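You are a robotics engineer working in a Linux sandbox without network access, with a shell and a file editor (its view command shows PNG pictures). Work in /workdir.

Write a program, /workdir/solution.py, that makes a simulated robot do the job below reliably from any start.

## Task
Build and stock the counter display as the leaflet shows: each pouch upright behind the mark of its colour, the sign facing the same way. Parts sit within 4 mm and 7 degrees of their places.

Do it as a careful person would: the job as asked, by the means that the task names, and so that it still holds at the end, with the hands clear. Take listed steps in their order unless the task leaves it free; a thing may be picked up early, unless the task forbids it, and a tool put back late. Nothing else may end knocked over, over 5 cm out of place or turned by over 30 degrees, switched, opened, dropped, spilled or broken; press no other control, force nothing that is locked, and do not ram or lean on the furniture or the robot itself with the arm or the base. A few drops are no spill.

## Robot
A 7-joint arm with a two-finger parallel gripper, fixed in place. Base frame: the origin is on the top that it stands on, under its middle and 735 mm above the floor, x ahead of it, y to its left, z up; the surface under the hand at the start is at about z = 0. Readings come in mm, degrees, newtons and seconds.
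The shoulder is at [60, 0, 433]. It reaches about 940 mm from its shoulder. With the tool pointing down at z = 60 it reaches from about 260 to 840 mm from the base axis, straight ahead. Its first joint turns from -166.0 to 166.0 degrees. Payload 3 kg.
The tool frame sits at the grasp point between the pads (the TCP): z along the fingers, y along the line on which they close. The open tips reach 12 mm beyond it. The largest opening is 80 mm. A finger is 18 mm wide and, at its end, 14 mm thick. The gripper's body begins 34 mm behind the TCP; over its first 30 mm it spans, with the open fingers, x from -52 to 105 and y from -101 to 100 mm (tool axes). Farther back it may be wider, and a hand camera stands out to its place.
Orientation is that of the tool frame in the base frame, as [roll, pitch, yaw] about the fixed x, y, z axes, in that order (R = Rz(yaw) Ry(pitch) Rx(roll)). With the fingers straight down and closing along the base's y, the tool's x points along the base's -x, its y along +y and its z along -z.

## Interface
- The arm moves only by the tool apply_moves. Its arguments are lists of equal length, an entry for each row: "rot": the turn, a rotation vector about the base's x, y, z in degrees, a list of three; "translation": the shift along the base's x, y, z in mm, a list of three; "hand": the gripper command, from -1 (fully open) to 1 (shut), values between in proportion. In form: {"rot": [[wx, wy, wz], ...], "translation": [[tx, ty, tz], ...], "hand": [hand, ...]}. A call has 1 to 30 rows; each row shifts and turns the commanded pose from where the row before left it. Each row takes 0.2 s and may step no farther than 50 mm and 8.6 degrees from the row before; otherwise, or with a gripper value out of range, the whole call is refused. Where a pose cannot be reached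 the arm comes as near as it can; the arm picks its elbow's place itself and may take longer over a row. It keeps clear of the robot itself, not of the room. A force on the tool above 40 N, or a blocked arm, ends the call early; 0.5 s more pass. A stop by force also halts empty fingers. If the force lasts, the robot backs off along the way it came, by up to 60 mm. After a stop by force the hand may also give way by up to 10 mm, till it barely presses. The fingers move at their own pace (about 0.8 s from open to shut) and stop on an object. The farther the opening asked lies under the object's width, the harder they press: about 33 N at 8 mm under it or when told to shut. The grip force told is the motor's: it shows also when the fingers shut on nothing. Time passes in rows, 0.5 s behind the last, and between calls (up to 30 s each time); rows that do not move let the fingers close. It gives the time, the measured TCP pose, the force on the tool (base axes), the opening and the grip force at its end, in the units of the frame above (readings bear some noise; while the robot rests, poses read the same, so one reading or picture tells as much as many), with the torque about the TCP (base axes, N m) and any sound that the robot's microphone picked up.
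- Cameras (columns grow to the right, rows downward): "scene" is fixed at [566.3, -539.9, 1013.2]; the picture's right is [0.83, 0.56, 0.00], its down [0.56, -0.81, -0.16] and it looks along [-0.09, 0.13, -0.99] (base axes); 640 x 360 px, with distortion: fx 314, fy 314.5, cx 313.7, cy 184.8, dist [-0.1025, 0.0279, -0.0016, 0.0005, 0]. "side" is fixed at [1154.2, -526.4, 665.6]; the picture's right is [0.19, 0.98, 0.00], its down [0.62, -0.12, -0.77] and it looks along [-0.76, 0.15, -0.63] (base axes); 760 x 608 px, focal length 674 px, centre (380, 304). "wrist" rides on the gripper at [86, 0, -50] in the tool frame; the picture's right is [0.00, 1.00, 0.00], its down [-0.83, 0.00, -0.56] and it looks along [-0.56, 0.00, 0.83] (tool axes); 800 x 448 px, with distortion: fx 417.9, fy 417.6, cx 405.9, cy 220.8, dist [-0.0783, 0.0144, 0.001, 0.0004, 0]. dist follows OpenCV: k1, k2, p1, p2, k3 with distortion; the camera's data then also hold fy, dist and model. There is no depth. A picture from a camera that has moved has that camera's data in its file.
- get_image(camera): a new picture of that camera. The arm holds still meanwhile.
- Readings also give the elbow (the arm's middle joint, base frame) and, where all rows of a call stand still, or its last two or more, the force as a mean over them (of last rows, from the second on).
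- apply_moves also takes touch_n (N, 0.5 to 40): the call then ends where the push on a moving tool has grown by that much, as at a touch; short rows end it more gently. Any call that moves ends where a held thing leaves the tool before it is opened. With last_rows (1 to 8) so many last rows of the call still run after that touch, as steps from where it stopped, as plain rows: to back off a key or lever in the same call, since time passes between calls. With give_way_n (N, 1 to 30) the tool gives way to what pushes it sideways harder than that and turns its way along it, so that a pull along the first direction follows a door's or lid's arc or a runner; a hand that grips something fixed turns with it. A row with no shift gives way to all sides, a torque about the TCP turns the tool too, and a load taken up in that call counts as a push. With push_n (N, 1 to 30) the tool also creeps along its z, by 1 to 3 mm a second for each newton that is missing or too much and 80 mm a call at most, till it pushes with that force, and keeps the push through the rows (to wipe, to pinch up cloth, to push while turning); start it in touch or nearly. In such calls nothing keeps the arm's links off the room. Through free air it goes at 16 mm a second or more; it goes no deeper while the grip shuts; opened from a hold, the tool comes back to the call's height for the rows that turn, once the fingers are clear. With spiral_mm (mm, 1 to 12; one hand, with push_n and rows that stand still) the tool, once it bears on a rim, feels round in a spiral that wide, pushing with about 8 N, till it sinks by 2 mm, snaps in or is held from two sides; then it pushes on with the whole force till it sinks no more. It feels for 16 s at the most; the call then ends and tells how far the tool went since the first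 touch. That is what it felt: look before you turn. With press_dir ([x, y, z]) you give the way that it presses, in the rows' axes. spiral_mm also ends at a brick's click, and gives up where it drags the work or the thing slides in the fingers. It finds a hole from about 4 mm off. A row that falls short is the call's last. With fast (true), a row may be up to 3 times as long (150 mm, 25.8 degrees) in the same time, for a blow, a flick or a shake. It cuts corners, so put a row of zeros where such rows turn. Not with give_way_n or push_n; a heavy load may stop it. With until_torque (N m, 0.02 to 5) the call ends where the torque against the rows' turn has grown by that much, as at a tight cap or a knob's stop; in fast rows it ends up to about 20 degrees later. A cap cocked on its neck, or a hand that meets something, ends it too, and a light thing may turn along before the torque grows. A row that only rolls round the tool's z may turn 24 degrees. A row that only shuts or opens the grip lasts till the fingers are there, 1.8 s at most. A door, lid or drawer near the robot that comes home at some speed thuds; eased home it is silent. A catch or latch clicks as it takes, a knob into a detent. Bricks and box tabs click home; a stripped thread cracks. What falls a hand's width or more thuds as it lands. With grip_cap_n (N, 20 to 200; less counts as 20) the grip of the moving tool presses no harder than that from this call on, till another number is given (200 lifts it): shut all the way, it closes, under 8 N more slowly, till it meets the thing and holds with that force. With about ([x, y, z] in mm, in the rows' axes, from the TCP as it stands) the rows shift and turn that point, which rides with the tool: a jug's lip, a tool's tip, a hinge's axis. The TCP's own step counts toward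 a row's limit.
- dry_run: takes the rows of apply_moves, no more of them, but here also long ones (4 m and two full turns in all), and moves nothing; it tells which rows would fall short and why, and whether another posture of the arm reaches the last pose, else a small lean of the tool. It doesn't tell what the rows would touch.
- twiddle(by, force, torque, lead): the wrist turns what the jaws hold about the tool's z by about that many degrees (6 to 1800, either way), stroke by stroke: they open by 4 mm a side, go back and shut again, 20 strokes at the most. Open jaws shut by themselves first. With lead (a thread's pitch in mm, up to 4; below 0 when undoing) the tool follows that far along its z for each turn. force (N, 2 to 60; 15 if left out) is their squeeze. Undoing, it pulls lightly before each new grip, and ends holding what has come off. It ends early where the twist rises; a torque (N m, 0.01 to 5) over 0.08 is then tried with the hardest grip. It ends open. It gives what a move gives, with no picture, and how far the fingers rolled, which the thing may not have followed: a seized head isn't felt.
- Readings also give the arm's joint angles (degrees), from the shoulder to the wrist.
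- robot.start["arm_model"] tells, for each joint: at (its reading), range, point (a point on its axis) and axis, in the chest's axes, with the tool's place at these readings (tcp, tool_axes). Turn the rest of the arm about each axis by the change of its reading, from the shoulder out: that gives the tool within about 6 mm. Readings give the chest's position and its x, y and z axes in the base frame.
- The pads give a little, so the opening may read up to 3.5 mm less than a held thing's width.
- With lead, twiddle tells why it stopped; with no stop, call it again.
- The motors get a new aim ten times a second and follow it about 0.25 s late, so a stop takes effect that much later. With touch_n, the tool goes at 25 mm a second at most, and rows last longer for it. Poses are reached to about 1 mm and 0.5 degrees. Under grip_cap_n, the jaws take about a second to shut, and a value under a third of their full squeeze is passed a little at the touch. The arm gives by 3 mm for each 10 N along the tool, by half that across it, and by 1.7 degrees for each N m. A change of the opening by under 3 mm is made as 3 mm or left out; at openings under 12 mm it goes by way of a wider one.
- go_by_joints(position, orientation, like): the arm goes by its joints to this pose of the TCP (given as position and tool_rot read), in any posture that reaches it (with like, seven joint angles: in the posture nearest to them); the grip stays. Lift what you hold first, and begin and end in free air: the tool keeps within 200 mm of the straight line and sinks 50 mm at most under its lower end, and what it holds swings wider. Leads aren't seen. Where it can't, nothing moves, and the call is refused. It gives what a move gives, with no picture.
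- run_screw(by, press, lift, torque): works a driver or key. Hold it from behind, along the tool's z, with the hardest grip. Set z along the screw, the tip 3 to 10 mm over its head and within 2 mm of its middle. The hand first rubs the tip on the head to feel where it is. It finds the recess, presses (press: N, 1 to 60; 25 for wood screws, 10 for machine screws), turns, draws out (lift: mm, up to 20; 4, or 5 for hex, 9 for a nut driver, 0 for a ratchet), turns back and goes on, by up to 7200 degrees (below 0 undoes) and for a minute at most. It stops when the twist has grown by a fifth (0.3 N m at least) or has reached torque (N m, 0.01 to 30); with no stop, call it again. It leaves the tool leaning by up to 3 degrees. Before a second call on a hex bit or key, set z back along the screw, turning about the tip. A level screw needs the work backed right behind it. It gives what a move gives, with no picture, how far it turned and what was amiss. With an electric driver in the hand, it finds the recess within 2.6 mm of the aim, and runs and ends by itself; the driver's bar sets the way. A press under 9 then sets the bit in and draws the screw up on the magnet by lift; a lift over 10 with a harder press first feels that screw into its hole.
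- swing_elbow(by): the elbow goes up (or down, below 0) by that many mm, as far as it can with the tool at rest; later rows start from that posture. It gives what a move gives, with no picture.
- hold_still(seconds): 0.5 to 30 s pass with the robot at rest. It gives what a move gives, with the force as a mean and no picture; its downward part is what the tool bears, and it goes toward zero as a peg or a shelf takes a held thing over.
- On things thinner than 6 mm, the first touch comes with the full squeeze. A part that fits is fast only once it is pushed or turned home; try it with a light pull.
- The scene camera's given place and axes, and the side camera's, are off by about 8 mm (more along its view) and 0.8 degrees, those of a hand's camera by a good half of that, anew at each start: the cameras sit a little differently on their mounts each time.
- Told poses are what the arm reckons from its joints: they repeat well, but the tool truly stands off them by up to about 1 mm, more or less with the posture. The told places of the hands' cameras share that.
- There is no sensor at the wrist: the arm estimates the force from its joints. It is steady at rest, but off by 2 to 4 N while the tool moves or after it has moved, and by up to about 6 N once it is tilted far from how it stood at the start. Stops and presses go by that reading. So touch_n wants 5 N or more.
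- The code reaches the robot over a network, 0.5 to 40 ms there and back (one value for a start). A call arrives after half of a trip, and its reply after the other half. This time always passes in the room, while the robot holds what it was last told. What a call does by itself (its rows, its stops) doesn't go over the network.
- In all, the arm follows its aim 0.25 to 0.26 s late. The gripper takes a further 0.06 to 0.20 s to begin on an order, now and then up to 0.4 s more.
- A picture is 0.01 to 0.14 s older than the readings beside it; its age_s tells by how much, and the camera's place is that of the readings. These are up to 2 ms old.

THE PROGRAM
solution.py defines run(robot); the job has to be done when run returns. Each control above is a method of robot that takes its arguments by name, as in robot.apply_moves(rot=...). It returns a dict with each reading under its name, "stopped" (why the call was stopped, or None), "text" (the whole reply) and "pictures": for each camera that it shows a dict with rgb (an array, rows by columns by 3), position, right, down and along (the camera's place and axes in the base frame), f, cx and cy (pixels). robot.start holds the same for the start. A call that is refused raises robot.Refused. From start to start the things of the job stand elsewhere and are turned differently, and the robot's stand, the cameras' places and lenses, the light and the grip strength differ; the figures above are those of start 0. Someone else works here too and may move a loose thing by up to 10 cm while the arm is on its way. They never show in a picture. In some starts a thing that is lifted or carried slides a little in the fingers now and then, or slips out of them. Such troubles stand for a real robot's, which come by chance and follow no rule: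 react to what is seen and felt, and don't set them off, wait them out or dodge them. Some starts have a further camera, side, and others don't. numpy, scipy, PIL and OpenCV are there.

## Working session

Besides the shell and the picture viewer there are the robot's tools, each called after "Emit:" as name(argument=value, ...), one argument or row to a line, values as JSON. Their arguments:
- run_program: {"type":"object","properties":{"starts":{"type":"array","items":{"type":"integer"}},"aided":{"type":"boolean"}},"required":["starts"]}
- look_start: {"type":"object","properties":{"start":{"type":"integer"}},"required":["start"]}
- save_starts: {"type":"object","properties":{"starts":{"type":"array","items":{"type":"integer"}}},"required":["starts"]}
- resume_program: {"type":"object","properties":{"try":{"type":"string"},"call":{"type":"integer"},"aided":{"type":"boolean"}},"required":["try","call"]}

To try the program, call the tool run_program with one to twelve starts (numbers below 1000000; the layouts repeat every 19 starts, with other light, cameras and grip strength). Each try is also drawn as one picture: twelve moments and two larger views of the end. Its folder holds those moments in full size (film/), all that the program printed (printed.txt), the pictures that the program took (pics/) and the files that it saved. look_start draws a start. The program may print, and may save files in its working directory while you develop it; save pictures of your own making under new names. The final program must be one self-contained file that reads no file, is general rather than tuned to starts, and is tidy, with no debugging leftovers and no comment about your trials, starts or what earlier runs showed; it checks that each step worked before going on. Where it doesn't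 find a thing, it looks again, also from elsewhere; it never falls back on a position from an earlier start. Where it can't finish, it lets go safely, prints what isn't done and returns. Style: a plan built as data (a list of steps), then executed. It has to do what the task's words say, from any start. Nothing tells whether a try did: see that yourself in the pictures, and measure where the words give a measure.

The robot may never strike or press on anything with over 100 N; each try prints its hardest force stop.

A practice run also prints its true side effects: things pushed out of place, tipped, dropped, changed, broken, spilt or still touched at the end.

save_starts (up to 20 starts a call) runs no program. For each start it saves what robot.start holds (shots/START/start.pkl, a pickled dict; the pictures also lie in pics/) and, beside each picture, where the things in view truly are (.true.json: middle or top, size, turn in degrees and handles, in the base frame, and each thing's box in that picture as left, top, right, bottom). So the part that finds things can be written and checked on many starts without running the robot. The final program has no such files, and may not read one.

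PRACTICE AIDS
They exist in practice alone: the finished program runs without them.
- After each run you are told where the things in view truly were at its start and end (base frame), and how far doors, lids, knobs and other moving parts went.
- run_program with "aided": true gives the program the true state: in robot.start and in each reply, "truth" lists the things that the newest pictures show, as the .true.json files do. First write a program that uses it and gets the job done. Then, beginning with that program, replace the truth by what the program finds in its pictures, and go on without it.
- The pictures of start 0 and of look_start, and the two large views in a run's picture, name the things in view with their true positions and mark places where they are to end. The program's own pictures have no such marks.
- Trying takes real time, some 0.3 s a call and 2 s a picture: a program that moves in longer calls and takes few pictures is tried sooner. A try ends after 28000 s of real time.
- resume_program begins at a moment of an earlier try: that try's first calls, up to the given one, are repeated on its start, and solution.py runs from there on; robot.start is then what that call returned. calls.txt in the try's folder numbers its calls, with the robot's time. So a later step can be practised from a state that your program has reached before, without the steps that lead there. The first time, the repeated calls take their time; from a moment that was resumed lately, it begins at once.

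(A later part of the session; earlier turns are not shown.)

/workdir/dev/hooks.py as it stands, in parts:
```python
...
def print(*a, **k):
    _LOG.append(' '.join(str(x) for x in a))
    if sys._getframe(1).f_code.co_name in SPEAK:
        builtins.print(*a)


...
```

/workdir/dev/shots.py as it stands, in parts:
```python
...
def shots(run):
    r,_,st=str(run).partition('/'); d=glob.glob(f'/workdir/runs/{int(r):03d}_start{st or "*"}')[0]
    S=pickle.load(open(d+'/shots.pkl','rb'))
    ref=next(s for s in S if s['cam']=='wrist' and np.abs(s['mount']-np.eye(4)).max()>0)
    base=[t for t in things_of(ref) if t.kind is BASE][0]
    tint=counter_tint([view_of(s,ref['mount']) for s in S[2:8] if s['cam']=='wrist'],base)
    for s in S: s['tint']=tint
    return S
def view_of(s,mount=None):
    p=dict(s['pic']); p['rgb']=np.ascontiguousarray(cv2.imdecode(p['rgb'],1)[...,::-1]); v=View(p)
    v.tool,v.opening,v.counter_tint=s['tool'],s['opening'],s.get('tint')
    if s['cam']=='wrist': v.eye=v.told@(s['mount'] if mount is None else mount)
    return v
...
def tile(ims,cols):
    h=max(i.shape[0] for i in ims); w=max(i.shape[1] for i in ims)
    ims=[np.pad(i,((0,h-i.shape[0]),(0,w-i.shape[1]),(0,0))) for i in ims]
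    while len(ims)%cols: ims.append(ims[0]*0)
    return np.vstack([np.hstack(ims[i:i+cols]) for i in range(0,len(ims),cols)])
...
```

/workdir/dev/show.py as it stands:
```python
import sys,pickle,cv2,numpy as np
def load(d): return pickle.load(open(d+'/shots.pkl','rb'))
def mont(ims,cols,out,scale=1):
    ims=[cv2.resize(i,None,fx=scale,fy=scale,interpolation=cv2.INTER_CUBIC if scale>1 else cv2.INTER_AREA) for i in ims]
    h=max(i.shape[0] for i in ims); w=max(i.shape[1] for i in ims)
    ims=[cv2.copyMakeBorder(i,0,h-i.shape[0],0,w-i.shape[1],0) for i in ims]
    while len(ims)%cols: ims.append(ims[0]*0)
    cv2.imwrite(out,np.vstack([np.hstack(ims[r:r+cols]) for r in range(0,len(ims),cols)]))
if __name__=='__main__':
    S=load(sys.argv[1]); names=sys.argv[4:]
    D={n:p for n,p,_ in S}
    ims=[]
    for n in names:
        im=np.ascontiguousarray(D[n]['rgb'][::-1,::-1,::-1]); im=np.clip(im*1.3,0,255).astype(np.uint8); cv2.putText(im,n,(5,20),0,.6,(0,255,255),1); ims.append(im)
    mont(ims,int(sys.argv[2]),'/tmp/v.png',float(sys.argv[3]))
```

```bash
cd /workdir; cat dev/conf.py dev/hooks.py dev/i1.py dev/inject.py dev/fetch.py; cat dev/log.sh
```

```text
VERBOSE = False
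LOGFITS = ('fit', 'measure_grip', 'judge', 'spot_display', 'spot_standing', 'leaflet_in')
TRACED = ('survey', 'spot_standing', 'spot_fallen', 'find_leaflet', 'select', 'take', 'seat', 'release', 'inspect', 'set_down', 'draw_clear', 'review')
SPEAK = ('run', 'work', 'inspect')


# ================================================================ development hooks
import pickle, time, sys, traceback
np.set_printoptions(precision=2, suppress=True, linewidth=170)
SHOTS, TRUTH, CTX = [], {}, {}
import builtins
_LOG = []


def print(*a, **k):
    _LOG.append(' '.join(str(x) for x in a))
    if sys._getframe(1).f_code.co_name in SPEAK:
        builtins.print(*a)


_KINDS = {'display base': BASE, 'display side': SIDE, 'blue step block': STEP, 'pink rail': RAIL, 'yellow sign board': SIGN, 'chilli pouch': POUCH, 'lime pouch': POUCH, 'cheese pouch': POUCH}
_COL = {'chilli pouch': ('red',) * 3, 'lime pouch': ('green',) * 3, 'cheese pouch': ('yellow',) * 3}


class Spy:
    def __init__(self, robot):
        self._r, self.start, self.Refused, self.n = robot, robot.start, robot.Refused, 0

    def __getattr__(self, name):
        def call(**k):
            self.n += 1
            r = getattr(self._r, name)(**k)
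            if name == 'get_image':
                CTX['pic'] = r['pictures'][k['camera']]
                CTX['truth'] = r.get('truth')
            elif name != 'hold_still' and (r.get('stopped') or 'ound' in r['text'] or 'short' in r['text'] or VERBOSE):
                print(f"  [{self.n}] {name} t={r['time']} p={r['position']} F={r['wrist_force']} o={r['opening']} j={np.round(r['joint angles']).astype(int).tolist()} stop={str(r['stopped'])[:60]}",
                      [l for l in r['text'].split('\n') if 'ound' in l or 'short' in l])
            return r
        return call


def _events(job, view, truth):
    known = TRUTH.setdefault('known', [])
    held = None
    if job.held is not None and view.tool is not None:
        want = apply(view.tool @ inv(job.grip), job.held.shape.middle)
        cands = [t for t in truth if _KINDS.get(t['name']) is job.held.kind]
        held = min(cands, key=lambda t: np.linalg.norm(want - t['centre']), default=None)
        if held is None:
            print('    EVENT held thing not in view', view.number)
        else:
            off = (view.tool @ inv(job.grip))[:3, :3].T @ (held['centre'] - want)
            line = f"held {held['name']} v{view.number} off {off} tilt {held['tilt']} o={view.opening}"
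            (event if np.linalg.norm(off) > 4 else print)('    ' + line)
    for t in truth:
        if t is held or 'yaw' not in t or 'tilt' not in t:
            continue
        same = [k for k in known if k['name'] == t['name']]
        if not any(np.linalg.norm(np.subtract(k['centre'], t['centre'])) < 2.5 and abs(wrap(k['yaw'] - t['yaw'])) < 2.5 and abs(k['tilt'] - t['tilt']) < 3 for k in same):
            placed = [x for x in job.things if x.step and _KINDS.get(t['name']) is x.kind and np.linalg.norm(x.middle - t['centre']) < 3.5 and t['tilt'] < 4]
            if TRUTH.get('begun') and not placed:
                near = min(same, key=lambda k: np.linalg.norm(np.subtract(k['centre'], t['centre'])), default=None)
                if near:
                    event(f"    moved v{view.number} call {job.arm.robot.n} {t['name']} {t['centre']} yaw {t['yaw']} tilt {t['tilt']} from {near['centre']} yaw {near['yaw']}")
            known.append(t)
    TRUTH['begun'] = True


def event(*a):
    TRUTH['events'] = TRUTH.get('events', 0) + 1
    _LOG.append('EVENT ' + ' '.join(map(str, a)))
    if TRUTH['events'] <= 2:
        builtins.print(*a)


def _keep(view, cam):
    job = CTX['job']
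    pic = dict(CTX['pic']); pic['rgb'] = cv2.imencode('.jpg', np.ascontiguousarray(pic['rgb'][..., ::-1]), [cv2.IMWRITE_JPEG_QUALITY, 97, cv2.IMWRITE_JPEG_SAMPLING_FACTOR, cv2.IMWRITE_JPEG_SAMPLING_FACTOR_444])[1]
    stack = [f.name for f in traceback.extract_stack() if f.name not in ('look', '_look', '_keep', 'wrapped', '_overview', '<listcomp>')][-3:]
    SHOTS.append(dict(pic=pic, cam=cam, call=job.arm.robot.n, tool=view.tool, opening=view.opening, mount=job.arm.mount, stack=stack, truth=CTX['truth'],
                      things=[(t.kind.name, t.pose, t.colours, t.step and t.step.name) for t in job.things],
                      held=job.held and (job.held.kind.name, job.grip, job.held.colours)))
    view.number = len(SHOTS) - 1
    _events(job, view, CTX['truth'] or [])
    return view


_look0, _over0, _fit0 = Arm.look, Arm.overview, fit_edges
Arm.look = lambda self: _keep(_look0(self), 'wrist')
Arm.overview = lambda self: _keep(_over0(self), 'scene')


def fit_edges(views, shape, place, doubt, others=(), pivot=None):
    f = _fit0(views, shape, place, doubt, others, pivot)
    who = sys._getframe(1).f_code.co_name.replace('<genexpr>', 'measure_grip')
    if who in LOGFITS:
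        piv = shift(*shape.middle) if pivot is None else pivot
        name = [k.name for k in _KINDS.values() if k.shape is shape]
        print(f"    fit {who} {name[:1]} v{[getattr(v, 'number', -1) for v in views]} d={difference(place @ piv, f.pose @ piv)} s={f.support:.2f} n={f.count:.0f} ends={f.ends:.2f}")
    return f


_lead0, _cal0 = next_lead, calibrate


def next_lead(hints, visited):
    r = _lead0(hints, visited)
    print('    lead', r, 'of', [(round(float(w), 2), *np.round(p[:2]).astype(int).tolist()) for w, p in sorted(hints, key=lambda h: -h[0])[:5]])
    return r


def calibrate(*a):
    r = _cal0(*a)
    print('    mount', difference(np.eye(4), r[0]), 'quality %.2f' % r[2], 'views', len(a[0]), 'base', difference(np.eye(4), r[1]))
    return r


def _traced(name):
    f = getattr(Job, name)

    def wrapped(self, *a, **k):
        t = time.process_time()
        print(f"[{self.arm.robot.n}] t={self.arm.reading['time']} {name}", *[x.name for x in a if isinstance(x, Step)])
        r = f(self, *a, **k)
        if name in ('spot_standing', 'spot_fallen', 'survey'):
            print('    missing', {k.name + ' ' + c[0]: n for (k, c), n in self.missing().items()}, 'cpu %.1f' % (time.process_time() - t),
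                  [(x.kind.name, x.middle.round().tolist(), round(tilt_of(x.pose))) for x in self.things if x.astray])
        if name == 'find_leaflet':
            print('    leaflet', [(x.pose[:2, 3].round().tolist(), round(yaw_of(x.pose))) for x in self.things if x.kind is LEAFLET], 'cpu %.1f' % (time.process_time() - t))
        if name == 'set_down':
            x = self.things[-1]; print('    set down at', x.middle, 'tilt %.1f' % tilt_of(x.pose), 'cpu %.1f' % (time.process_time() - t))
        if name == 'select' and r:
            g = r[1]; print('    grasp', g.grip[:3, 3], 'z', g.grip[:3, 2], 'x', g.grip[:3, 0], 'lean', g.lean, 'cost %.1f' % g.cost, 'at', r[0].pose[:3, 3], 'seat', g.seat is not None and g.seat[:3, 3], 'width', g.width, 'cpu %.1f' % (time.process_time() - t))
        return r
    setattr(Job, name, wrapped)


for _n in TRACED:
    _traced(_n)


def run(robot):
    t = time.process_time()
    job = CTX['job'] = Job(Spy(robot))
    try:
        job.run()
    except Exception:
        print(traceback.format_exc()[-250:])
    if job.base:
        print('   base', np.round(job.base.pose[:2, 3], 1), '%.1f' % yaw_of(job.base.pose), 'marks', job.base.colours)
    print('END calls', job.arm.robot.n, 'pics', len(SHOTS), 'time', job.arm.reading['time'], 'cpu %.0f' % (time.process_time() - t))
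    open('log.txt', 'w').write('\n'.join(_LOG) + '\n')
    pickle.dump(SHOTS, open('shots.pkl', 'wb'))
SUBSET, DROPS, SHARE, SEED, LOW = [0, 1, 3, 12], [1, 3, 12], (0.0, 0.8), 0, 0.4


_run0, _seat0, _undone0 = run, Job.seat, Job.undone


def _seat(self, step):
    todo = CTX.setdefault('drops', None)
    if todo is None:
        CTX['rng'] = np.random.default_rng(int(abs(self.base.pose[0, 3])) // 5 + SEED)
        pool = SUBSET or range(13)
        todo = CTX['drops'] = [PLAN[i] for i in (DROPS if not isinstance(DROPS, int) else CTX['rng'].choice(pool, DROPS, replace=False))]
    if step in todo:
        todo.remove(step)
        rng = CTX['rng']
        low = rng.random() < LOW
        path = self.planner.climb(self.arm.aim, self.arm.joints, self.hand(), cloud_of(self.things), rng.uniform(50, 200) if low else CARRY)
        self.move(*[tool for tool, _ in path[1:]])
        if not low:
            goal = self.tool_for(shift(z=CARRY - step.seat[2]) @ self.grasp.seat)
            goal[2, 3] = max(goal[2, 3], self.arm.aim[2, 3])
            self.travel(between(self.arm.aim, goal, rng.uniform(*SHARE)))
        self.arm.grip(40); self.arm.rest(2); self.arm.grip(0)
        raise Trouble('injected ' + step.name + ' low' * low)
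    _seat0(self, step)


Job.seat = _seat
Job.undone = lambda self: [s for s in _undone0(self) if SUBSET is None or PLAN.index(s) in SUBSET]
"""python3 dev/fetch.py RUN/START shot step-index : replay choose/drag for the stray known at that shot"""
import sys; sys.path.insert(0,'/workdir/dev')
from shots import *
def state(run,n):
    S=shots(run); st,_=start(int(run.split('/')[1])%19)
    T=things_of(S[n])
    for t in T:
        t.astray=t.kind in PARTS and not t.step and (tilt_of(t.pose)>4 or abs(t.pose[2,3]-6)>2.5)
    job=Scout.__new__(Job); job.things=T; job.base=[t for t in T if t.kind is BASE][0]; job.planner=Planner(Kinematics(st)); job.held=None
    last=max(i for i in range(n+1) if 'scan' in S[i]['stack'] and i<n); first=last
    while first>0 and ('scan' in S[first-1]['stack'] or S[first-1]['cam']=='scene') and last-first<14: first-=1
    job.views=[view_of(S[i]) for i in range(first,last+1) if S[i]['cam']=='wrist']
    return job,S
def plot(job,extra=(),size=1.0):
    pts,free=job.ground(); c=job.base.middle; im=np.zeros((1040,1040,3),np.uint8)
    px=lambda p:np.rint(np.c_[520+(p[:,0]-c[0]),520-(p[:,1]-c[1])]).astype(int)
    for p,f in zip(px(pts),free): cv2.rectangle(im,tuple(p-5),tuple(p+5),(int(min(160,f*2+50*(f>0))),)*3,-1)
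    for P,col in [(STAND.skin,(255,0,0))]+[(apply(t.pose,t.shape.skin),(0,0,255) if t.astray else (0,200,0)) for t in job.things]+list(extra):
        for p in px(P): cv2.circle(im,tuple(p),1,col,-1)
    cv2.imwrite('/tmp/v.png',cv2.resize(im,None,fx=size,fy=size,interpolation=cv2.INTER_AREA))
if __name__=='__main__':
    job,S=state(sys.argv[1],int(sys.argv[2])); step=PLAN[int(sys.argv[3])]
    for part in [t for t in job.things if t.astray and t.kind is step.kind]:
        print('stray',part.middle,tilt_of(part.pose),part.pose[:3,:3].round(2).tolist())
        t=time.time(); g=job.planner.choose(part,step,job.base.pose,job.others(part)); print('choose',g and (g.cost,g.seat is not None),len(list(pinches_of(part))),'%.1f s'%(time.time()-t))
        t=time.time(); d=job.planner.drag(part,step,job.base.pose,job.others(part),job.ground()); print('drag',d and (d[0][:3,3],(d[1]-d[0])[:3,3]),'%.1f s'%(time.time()-t))
    plot(job,size=0.7)
#!/bin/bash
# log.sh RUN_startN from to  -- the log without the survey's noise
grep -n -v -E "spot_display|lead |leaflet|spot_standing|  missing|\['base'\]" /workdir/runs/$1/log.txt | awk -F: -v a=$2 -v b=$3 '$1>=a && $1<=b' | cut -c1-${4:-200}
```

View /workdir/start0/pics/000_side.png

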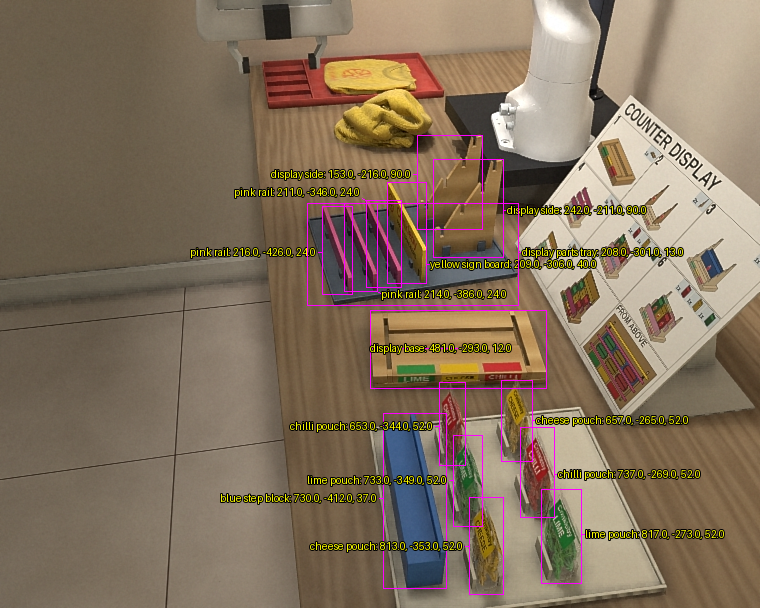

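```bash
cd /workdir; cp -r src src_026; python3 dev/fetch.py 022/18 91 1; cp /tmp/v.png /tmp/a.png; python3 dev/fetch.py 021/0 136 12; cp /tmp/v.png /tmp/b.png; python3 -c "
import cv2,numpy as np
cv2.imwrite('/tmp/v.png',np.hstack([cv2.imread('/tmp/a.png'),cv2.imread('/tmp/b.png')]))"; cat dev/shots.py dev/lib.py | head -90; ls runs
```

```text
stray [ 226.34 -181.28   13.38] 90.01111353905924 [[-0.0, -0.99, 0.13], [-0.0, 0.13, 0.99], [-1.0, 0.0, -0.0]]
choose None 686 5.2 s
drag None 12.2 s
stray [ 371.06 -270.55    9.29] 92.39560940285808 [[0.19, 0.05, 0.98], [0.98, 0.02, -0.19], [-0.03, 1.0, -0.04]]
choose None 949 11.2 s
drag None 4.7 s
"""python3 dev/shots.py RUN cols scale overlay(0/1) n n n ... -> /tmp/v.png"""
import sys; sys.path.insert(0,'/workdir/dev')
from lib import *
BYNAME={k.name:k for k in [*KINDS.values(),LEAFLET]}
def shots(run):
    r,_,st=str(run).partition('/'); d=glob.glob(f'/workdir/runs/{int(r):03d}_start{st or "*"}')[0]
    S=pickle.load(open(d+'/shots.pkl','rb'))
    ref=next(s for s in S if s['cam']=='wrist' and np.abs(s['mount']-np.eye(4)).max()>0)
    base=[t for t in things_of(ref) if t.kind is BASE][0]
    tint=counter_tint([view_of(s,ref['mount']) for s in S[2:8] if s['cam']=='wrist'],base)
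    for s in S: s['tint']=tint
    return S
def view_of(s,mount=None):
    p=dict(s['pic']); p['rgb']=np.ascontiguousarray(cv2.imdecode(p['rgb'],1)[...,::-1]); v=View(p)
    v.tool,v.opening,v.counter_tint=s['tool'],s['opening'],s.get('tint')
    if s['cam']=='wrist': v.eye=v.told@(s['mount'] if mount is None else mount)
    return v
def things_of(s):
    return [Thing(BYNAME[n],p,(c,)*3 if isinstance(c,str) else c,st and [x for x in PLAN if x.name==st][0]) for n,p,c,st in s['things']]
def held_of(s):
    return s['held'] and Thing(BYNAME[s['held'][0]],s['tool']@inv(s['held'][1]),s['held'][2])
def tile(ims,cols):
    h=max(i.shape[0] for i in ims); w=max(i.shape[1] for i in ims)
    ims=[np.pad(i,((0,h-i.shape[0]),(0,w-i.shape[1]),(0,0))) for i in ims]
    while len(ims)%cols: ims.append(ims[0]*0)
    return np.vstack([np.hstack(ims[i:i+cols]) for i in range(0,len(ims),cols)])
if __name__=='__main__':
    S=shots(sys.argv[1]); cols=int(sys.argv[2]); sc=float(sys.argv[3]); ims=[]
    if len(sys.argv)==5:
        for i,s in enumerate(S): print(i,s['call'],s['cam'],s['stack'],s['held'] and s['held'][0])
        sys.exit()
    for n in map(int,sys.argv[5:]):
        s=S[n]; v=view_of(s); im=cv2.resize(np.ascontiguousarray(v.rgb[...,::-1]),None,fx=sc,fy=sc,interpolation=cv2.INTER_CUBIC if sc>1 else cv2.INTER_AREA)
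        if sys.argv[4]=='1':
            T=things_of(s)+([held_of(s)] if s['held'] else [])
            for t in T: im=draw(v,[(t.shape,t.pose)],im,sc,[o for o in T if o is not t])
        cv2.putText(im,str(n),(4,18),0,.6,(255,255,255),2); ims.append(im)
    cv2.imwrite('/tmp/v.png',tile(ims,cols))
import glob,sys,pickle,time,json,types
_src=''.join(open(f).read() for f in sorted(glob.glob('/workdir/src/*.py')))
open('/tmp/_sol.py','w').write(_src)
exec(compile(_src,'/tmp/_sol.py','exec'))
np.set_printoptions(precision=2,suppress=True,linewidth=170)
from show import mont, load
def draw(view,items,im=None,s=2,others=()):
    if im is None: im=cv2.resize(np.ascontiguousarray(view.rgb[...,::-1]),None,fx=s,fy=s,interpolation=cv2.INTER_CUBIC)
    for shape,place in items:
        sc,_=probe([view],shape,place,others,5)
        if not sc: continue
        for p,f,w in zip(sc[0].pixels,sc[0].found(),sc[0].weights):
            cv2.circle(im,tuple(np.round(((p+.5)*s-.5)*16).astype(int)),20,((0,255,0) if w==1 else (255,255,0)) if f else (0,0,255),-1,cv2.LINE_AA,4)
    return im
def mkview(p,o,mount=None):
    v=View(p)
    if o.get('position') is not None:
        v.tool=pose(Rotation.from_euler('xyz',o['tool_rot'],degrees=True).as_matrix(),o['position']); v.opening=o['opening']
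    if mount is not None: v.eye=v.told@mount
    return v
NS=types.SimpleNamespace
KINDS={'display base':BASE,'display side':SIDE,'blue step block':STEP,'pink rail':RAIL,'yellow sign board':SIGN,'chilli pouch':POUCH,'lime pouch':POUCH,'cheese pouch':POUCH}
COL={'chilli pouch':('red',)*3,'lime pouch':('green',)*3,'cheese pouch':('yellow',)*3}
def truth_things(L):
    D={(t['name'],tuple(t['centre'])):t for t in L if t['name'] in KINDS}
    return [Thing(KINDS[t['name']],shift(*t['centre'][:2],t['foot_top_z'][0])@spin(z=t['yaw']),COL.get(t['name'])) for t in D.values()]
def start(s):
    st=pickle.load(open(f'/workdir/shots/{s}/start.pkl','rb'))
    return st,truth_things([t for c in st['pictures'] for t in json.load(open(f'/workdir/shots/{s}/pics/000_{c}.true.json'))['things']])
002_start1
003_start2
004_start14
005_start1
006_start4
007_start4
008_start0
008_start4
009_start4
010_start4
011_start1
011_start2
011_start3
011_start4
012_start4
012_start5
012_start6
012_start7
012_start8
012_start9
013_start8
014_start7
014_start8
015_start10
015_start11
015_start12
015_start13
015_start14
015_start7
015_start8
015_start9
016_start0
016_start1
016_start11
016_start15
016_start16
016_start17
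016_start18
016_start2
016_start3
016_start4
016_start5
016_start6
017_start0
017_start13
017_start17
017_start4
017_start5
017_start9
018_start0
018_start5
019_start13
019_start5
020_start17
020_start18
020_start7
020_start8
021_start0
021_start2
021_start3
021_start4
021_start6
021_start9
022_start18
022_start6
023_start2
023_start6
024_start2
024_start6
025_start2
025_start6
026_start11
026_start14
026_start2
026_start6
```

View /tmp/v.png

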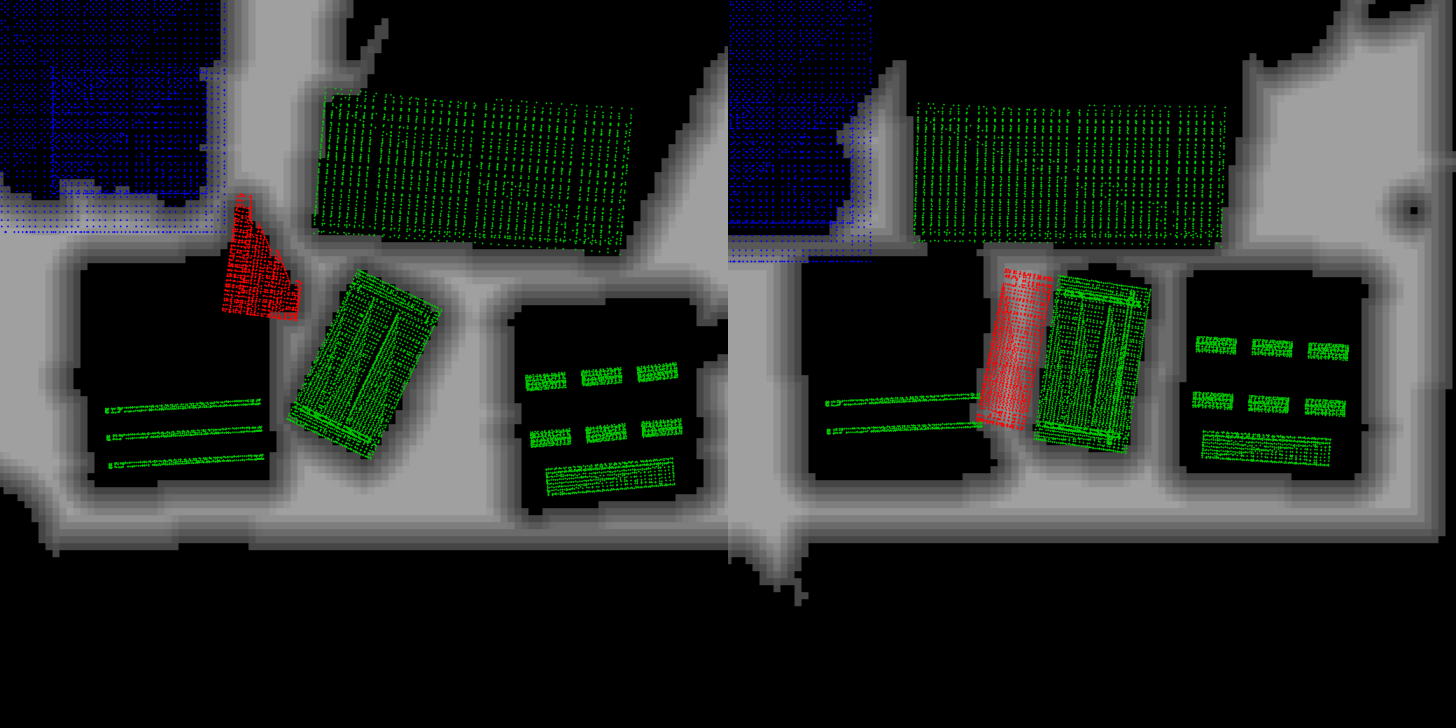

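```bash
cd /workdir; python3 - <<'E'
import sys; sys.path.insert(0,'/workdir/dev')
from shots import *
ims=[]
for run,n,name in (('022/18',91,'display side'),('021/0',136,'yellow sign board')):
    S=shots(run)
    for i in range(n-12,n+1):
        t=[x for x in S[i]['truth'] or [] if x['name']==name]
        if i==n-3: print(run,i,S[i]['stack'],[(x['centre'],x.get('yaw'),x.get('tilt'),x.get('foot_top_z')) for x in t])
    idx=[i for i in range(n-8,n) if S[i]['cam']=='wrist'][-2:]
    ims+=[np.ascontiguousarray(view_of(S[i]).rgb[...,::-1]) for i in idx]
cv2.imwrite('/tmp/v.png',tile(ims,2))
E
grep -l "has left the hand" runs/*/log.txt | tr '\n' ' '; for r in 014_start7 015_start7 016_start17 016_start18 020_start17 020_start18 020_start7 022_start18; do echo $r; grep -m2 -B1 -A1 "has left the hand" runs/$r/log.txt | cut -c1-220; grep -m1 "^    missing.*\[(" runs/$r/log.txt; done
```

```text
022/18 88 ['scan', 'look_at', '<lambda>'] [([325.0, -420.0, 94.0], 65.0, 0, [10.0, 178.0]), ([225.0, -181.0, 13.0], -167.0, 90, [10.0, 16.0])]
021/0 133 ['scan', 'look_at', '<lambda>'] [([370.0, -271.0, 9.0], 79.0, 96, [0.0, 18.0])]
014_start7
015_start7
016_start17
016_start18
020_start17
    missing {} cpu 8.4 [('side', [222.0, -641.0, 93.0], 6)]
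020_start18
020_start7
    missing {} cpu 8.8 [('sign', [132.0, -386.0, 21.0], 90)]
022_start18
    missing {} cpu 22.2 [('side', [228.0, -183.0, 13.0], 90)]
```

View /tmp/v.png

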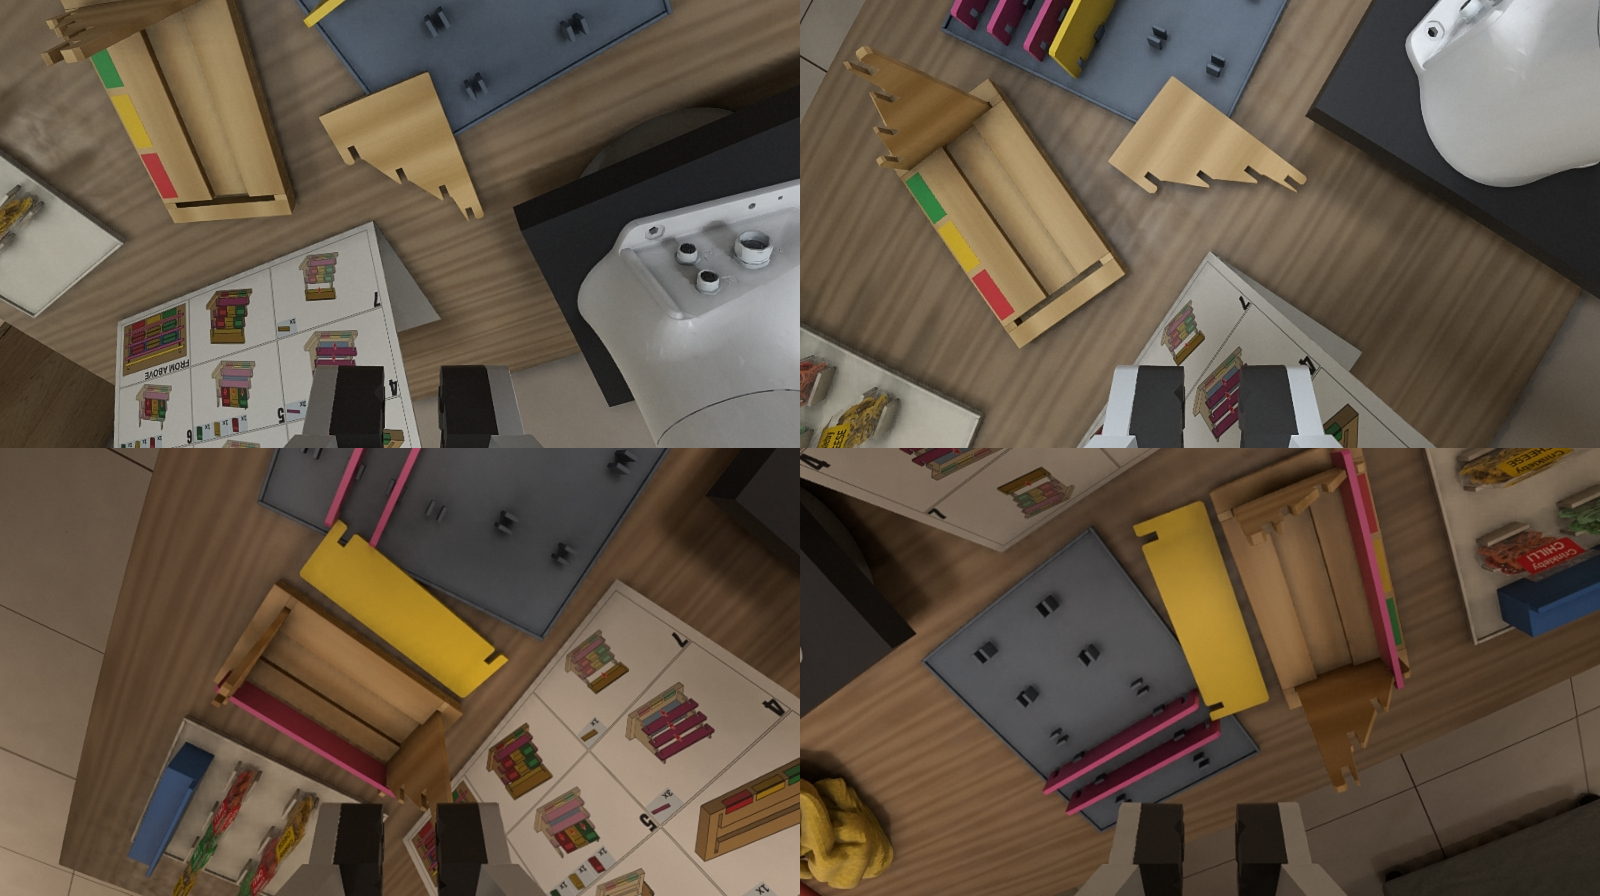

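```bash
cd /workdir; for r in $(grep -l draw_clear runs/*/log.txt); do echo == $r; grep -A6 "draw_clear" $r | grep -E "draw_clear|apply_moves|EVENT" | cut -c1-190 | head -14; done; grep -n -E "Setback|select|take|set_down|\[\('rail" runs/021_start6/log.txt | tail -40 | cut -c1-170
```

```text
== runs/021_start6/log.txt
[176] t=328.0 draw_clear
  [180] apply_moves t=360.5 p=[253.9, -255.1, 18.2] F=[0.7, -0.4, -0.3] o=0.0 j=[-53, 41, 1, 156, 3, -18, -115] stop=stopped in row 15: the force on the tool changed by as much  []
  [182] apply_moves t=362.3 p=[249.1, -258.3, 17.9] F=[-0.1, 0.7, -1.6] o=0.0 j=[-54, 41, 1, 156, 2, -18, -115] stop=stopped in row 3: the force on the tool passed its limit at  []
EVENT     moved v41 call 187 display side [273.0, -238.0, 3.0] yaw -60.0 tilt 90 from [274.0, -237.0, 3.0] yaw -77.0
[249] t=522.5 draw_clear
  [253] apply_moves t=558.1 p=[255.4, -253.2, 18.2] F=[0.9, 1.2, -1.0] o=0.0 j=[-53, 41, 1, 156, 2, -18, -114] stop=stopped in row 15: the force on the tool passed its limit at []
  [255] apply_moves t=561.1 p=[230.1, -273.2, 17.9] F=[0.1, 2.0, 3.0] o=0.0 j=[-58, 41, 0, 156, -2, -18, -117] stop=stopped in row 8: the force on the tool changed by as much a []
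EVENT     moved v60 call 260 display side [260.0, -250.0, 3.0] yaw -60.0 tilt 90 from [273.0, -238.0, 3.0] yaw -60.0
[299] t=669.8 draw_clear
  [303] apply_moves t=703.0 p=[245.3, -275.0, 18.0] F=[0.4, 1.3, 1.4] o=0.0 j=[-56, 41, 0, 155, 0, -16, -36] stop=stopped in row 16: the force on the tool changed by as much  []
  [305] apply_moves t=706.1 p=[228.3, -303.2, 18.0] F=[1.1, 0.7, 2.3] o=0.0 j=[-60, 41, -1, 153, -4, -14, -38] stop=stopped in row 8: the force on the tool changed by as much a []
[349] t=811.4 draw_clear
  [353] apply_moves t=845.1 p=[259.1, -252.1, 18.1] F=[0.1, 1.1, -1.8] o=0.0 j=[-53, 41, 2, 156, 3, -18, -135] stop=stopped in row 16: the force on the tool changed by as much  []
EVENT     moved v84 call 360 display side [253.0, -254.0, 3.0] yaw -61.0 tilt 90 from [260.0, -250.0, 3.0] yaw -60.0
508:[985] t=1531.7 set_down right side
514:[995] t=1549.6 select right side
516:[995] t=1549.6 take right side
537:[1047] t=1622.4 select front rail
538:[1047] t=1622.4 select front rail
540:[1047] t=1622.4 take front rail
545:Setback: injected front rail
574:    missing {} cpu 9.7 [('rail', [184.0, -353.0, 10.0], 112)]
578:    missing {} cpu 44.4 [('rail', [184.0, -353.0, 10.0], 112)]
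579:[1117] t=1773.3 select front rail
581:[1117] t=1773.3 take front rail
585:Setback: the fingers did not get the rail
619:[1183] t=1941.0 select front rail
620:[1183] t=1941.0 select front rail
622:[1183] t=1941.0 take front rail
624:Setback: the rail is not where it was
656:[1237] t=2071.3 select front rail
657:[1237] t=2071.3 select front rail
659:[1237] t=2071.3 take front rail
661:Setback: the rail is not where it was
693:[1291] t=2198.9 select front rail
694:[1291] t=2198.9 select front rail
696:[1291] t=2198.9 take front rail
698:Setback: the rail is not where it was
727:    missing {} cpu 8.3 [('rail', [190.0, -356.0, 20.0], 179)]
731:    missing {} cpu 40.1 [('rail', [190.0, -356.0, 20.0], 179)]
732:[1345] t=2325.2 select front rail
734:[1345] t=2325.2 take front rail
739:[1373] t=2385.8 set_down front rail
745:[1384] t=2416.2 select front rail
747:[1384] t=2416.2 take front rail
768:[1439] t=2491.1 select sign
769:[1439] t=2491.1 select sign
771:[1439] t=2491.1 take sign
776:Setback: injected sign
812:[1520] t=2666.4 select sign
814:[1520] t=2666.4 take sign
818:[1544] t=2710.9 set_down sign
824:[1558] t=2733.5 select sign
826:[1558] t=2733.5 take sign
```

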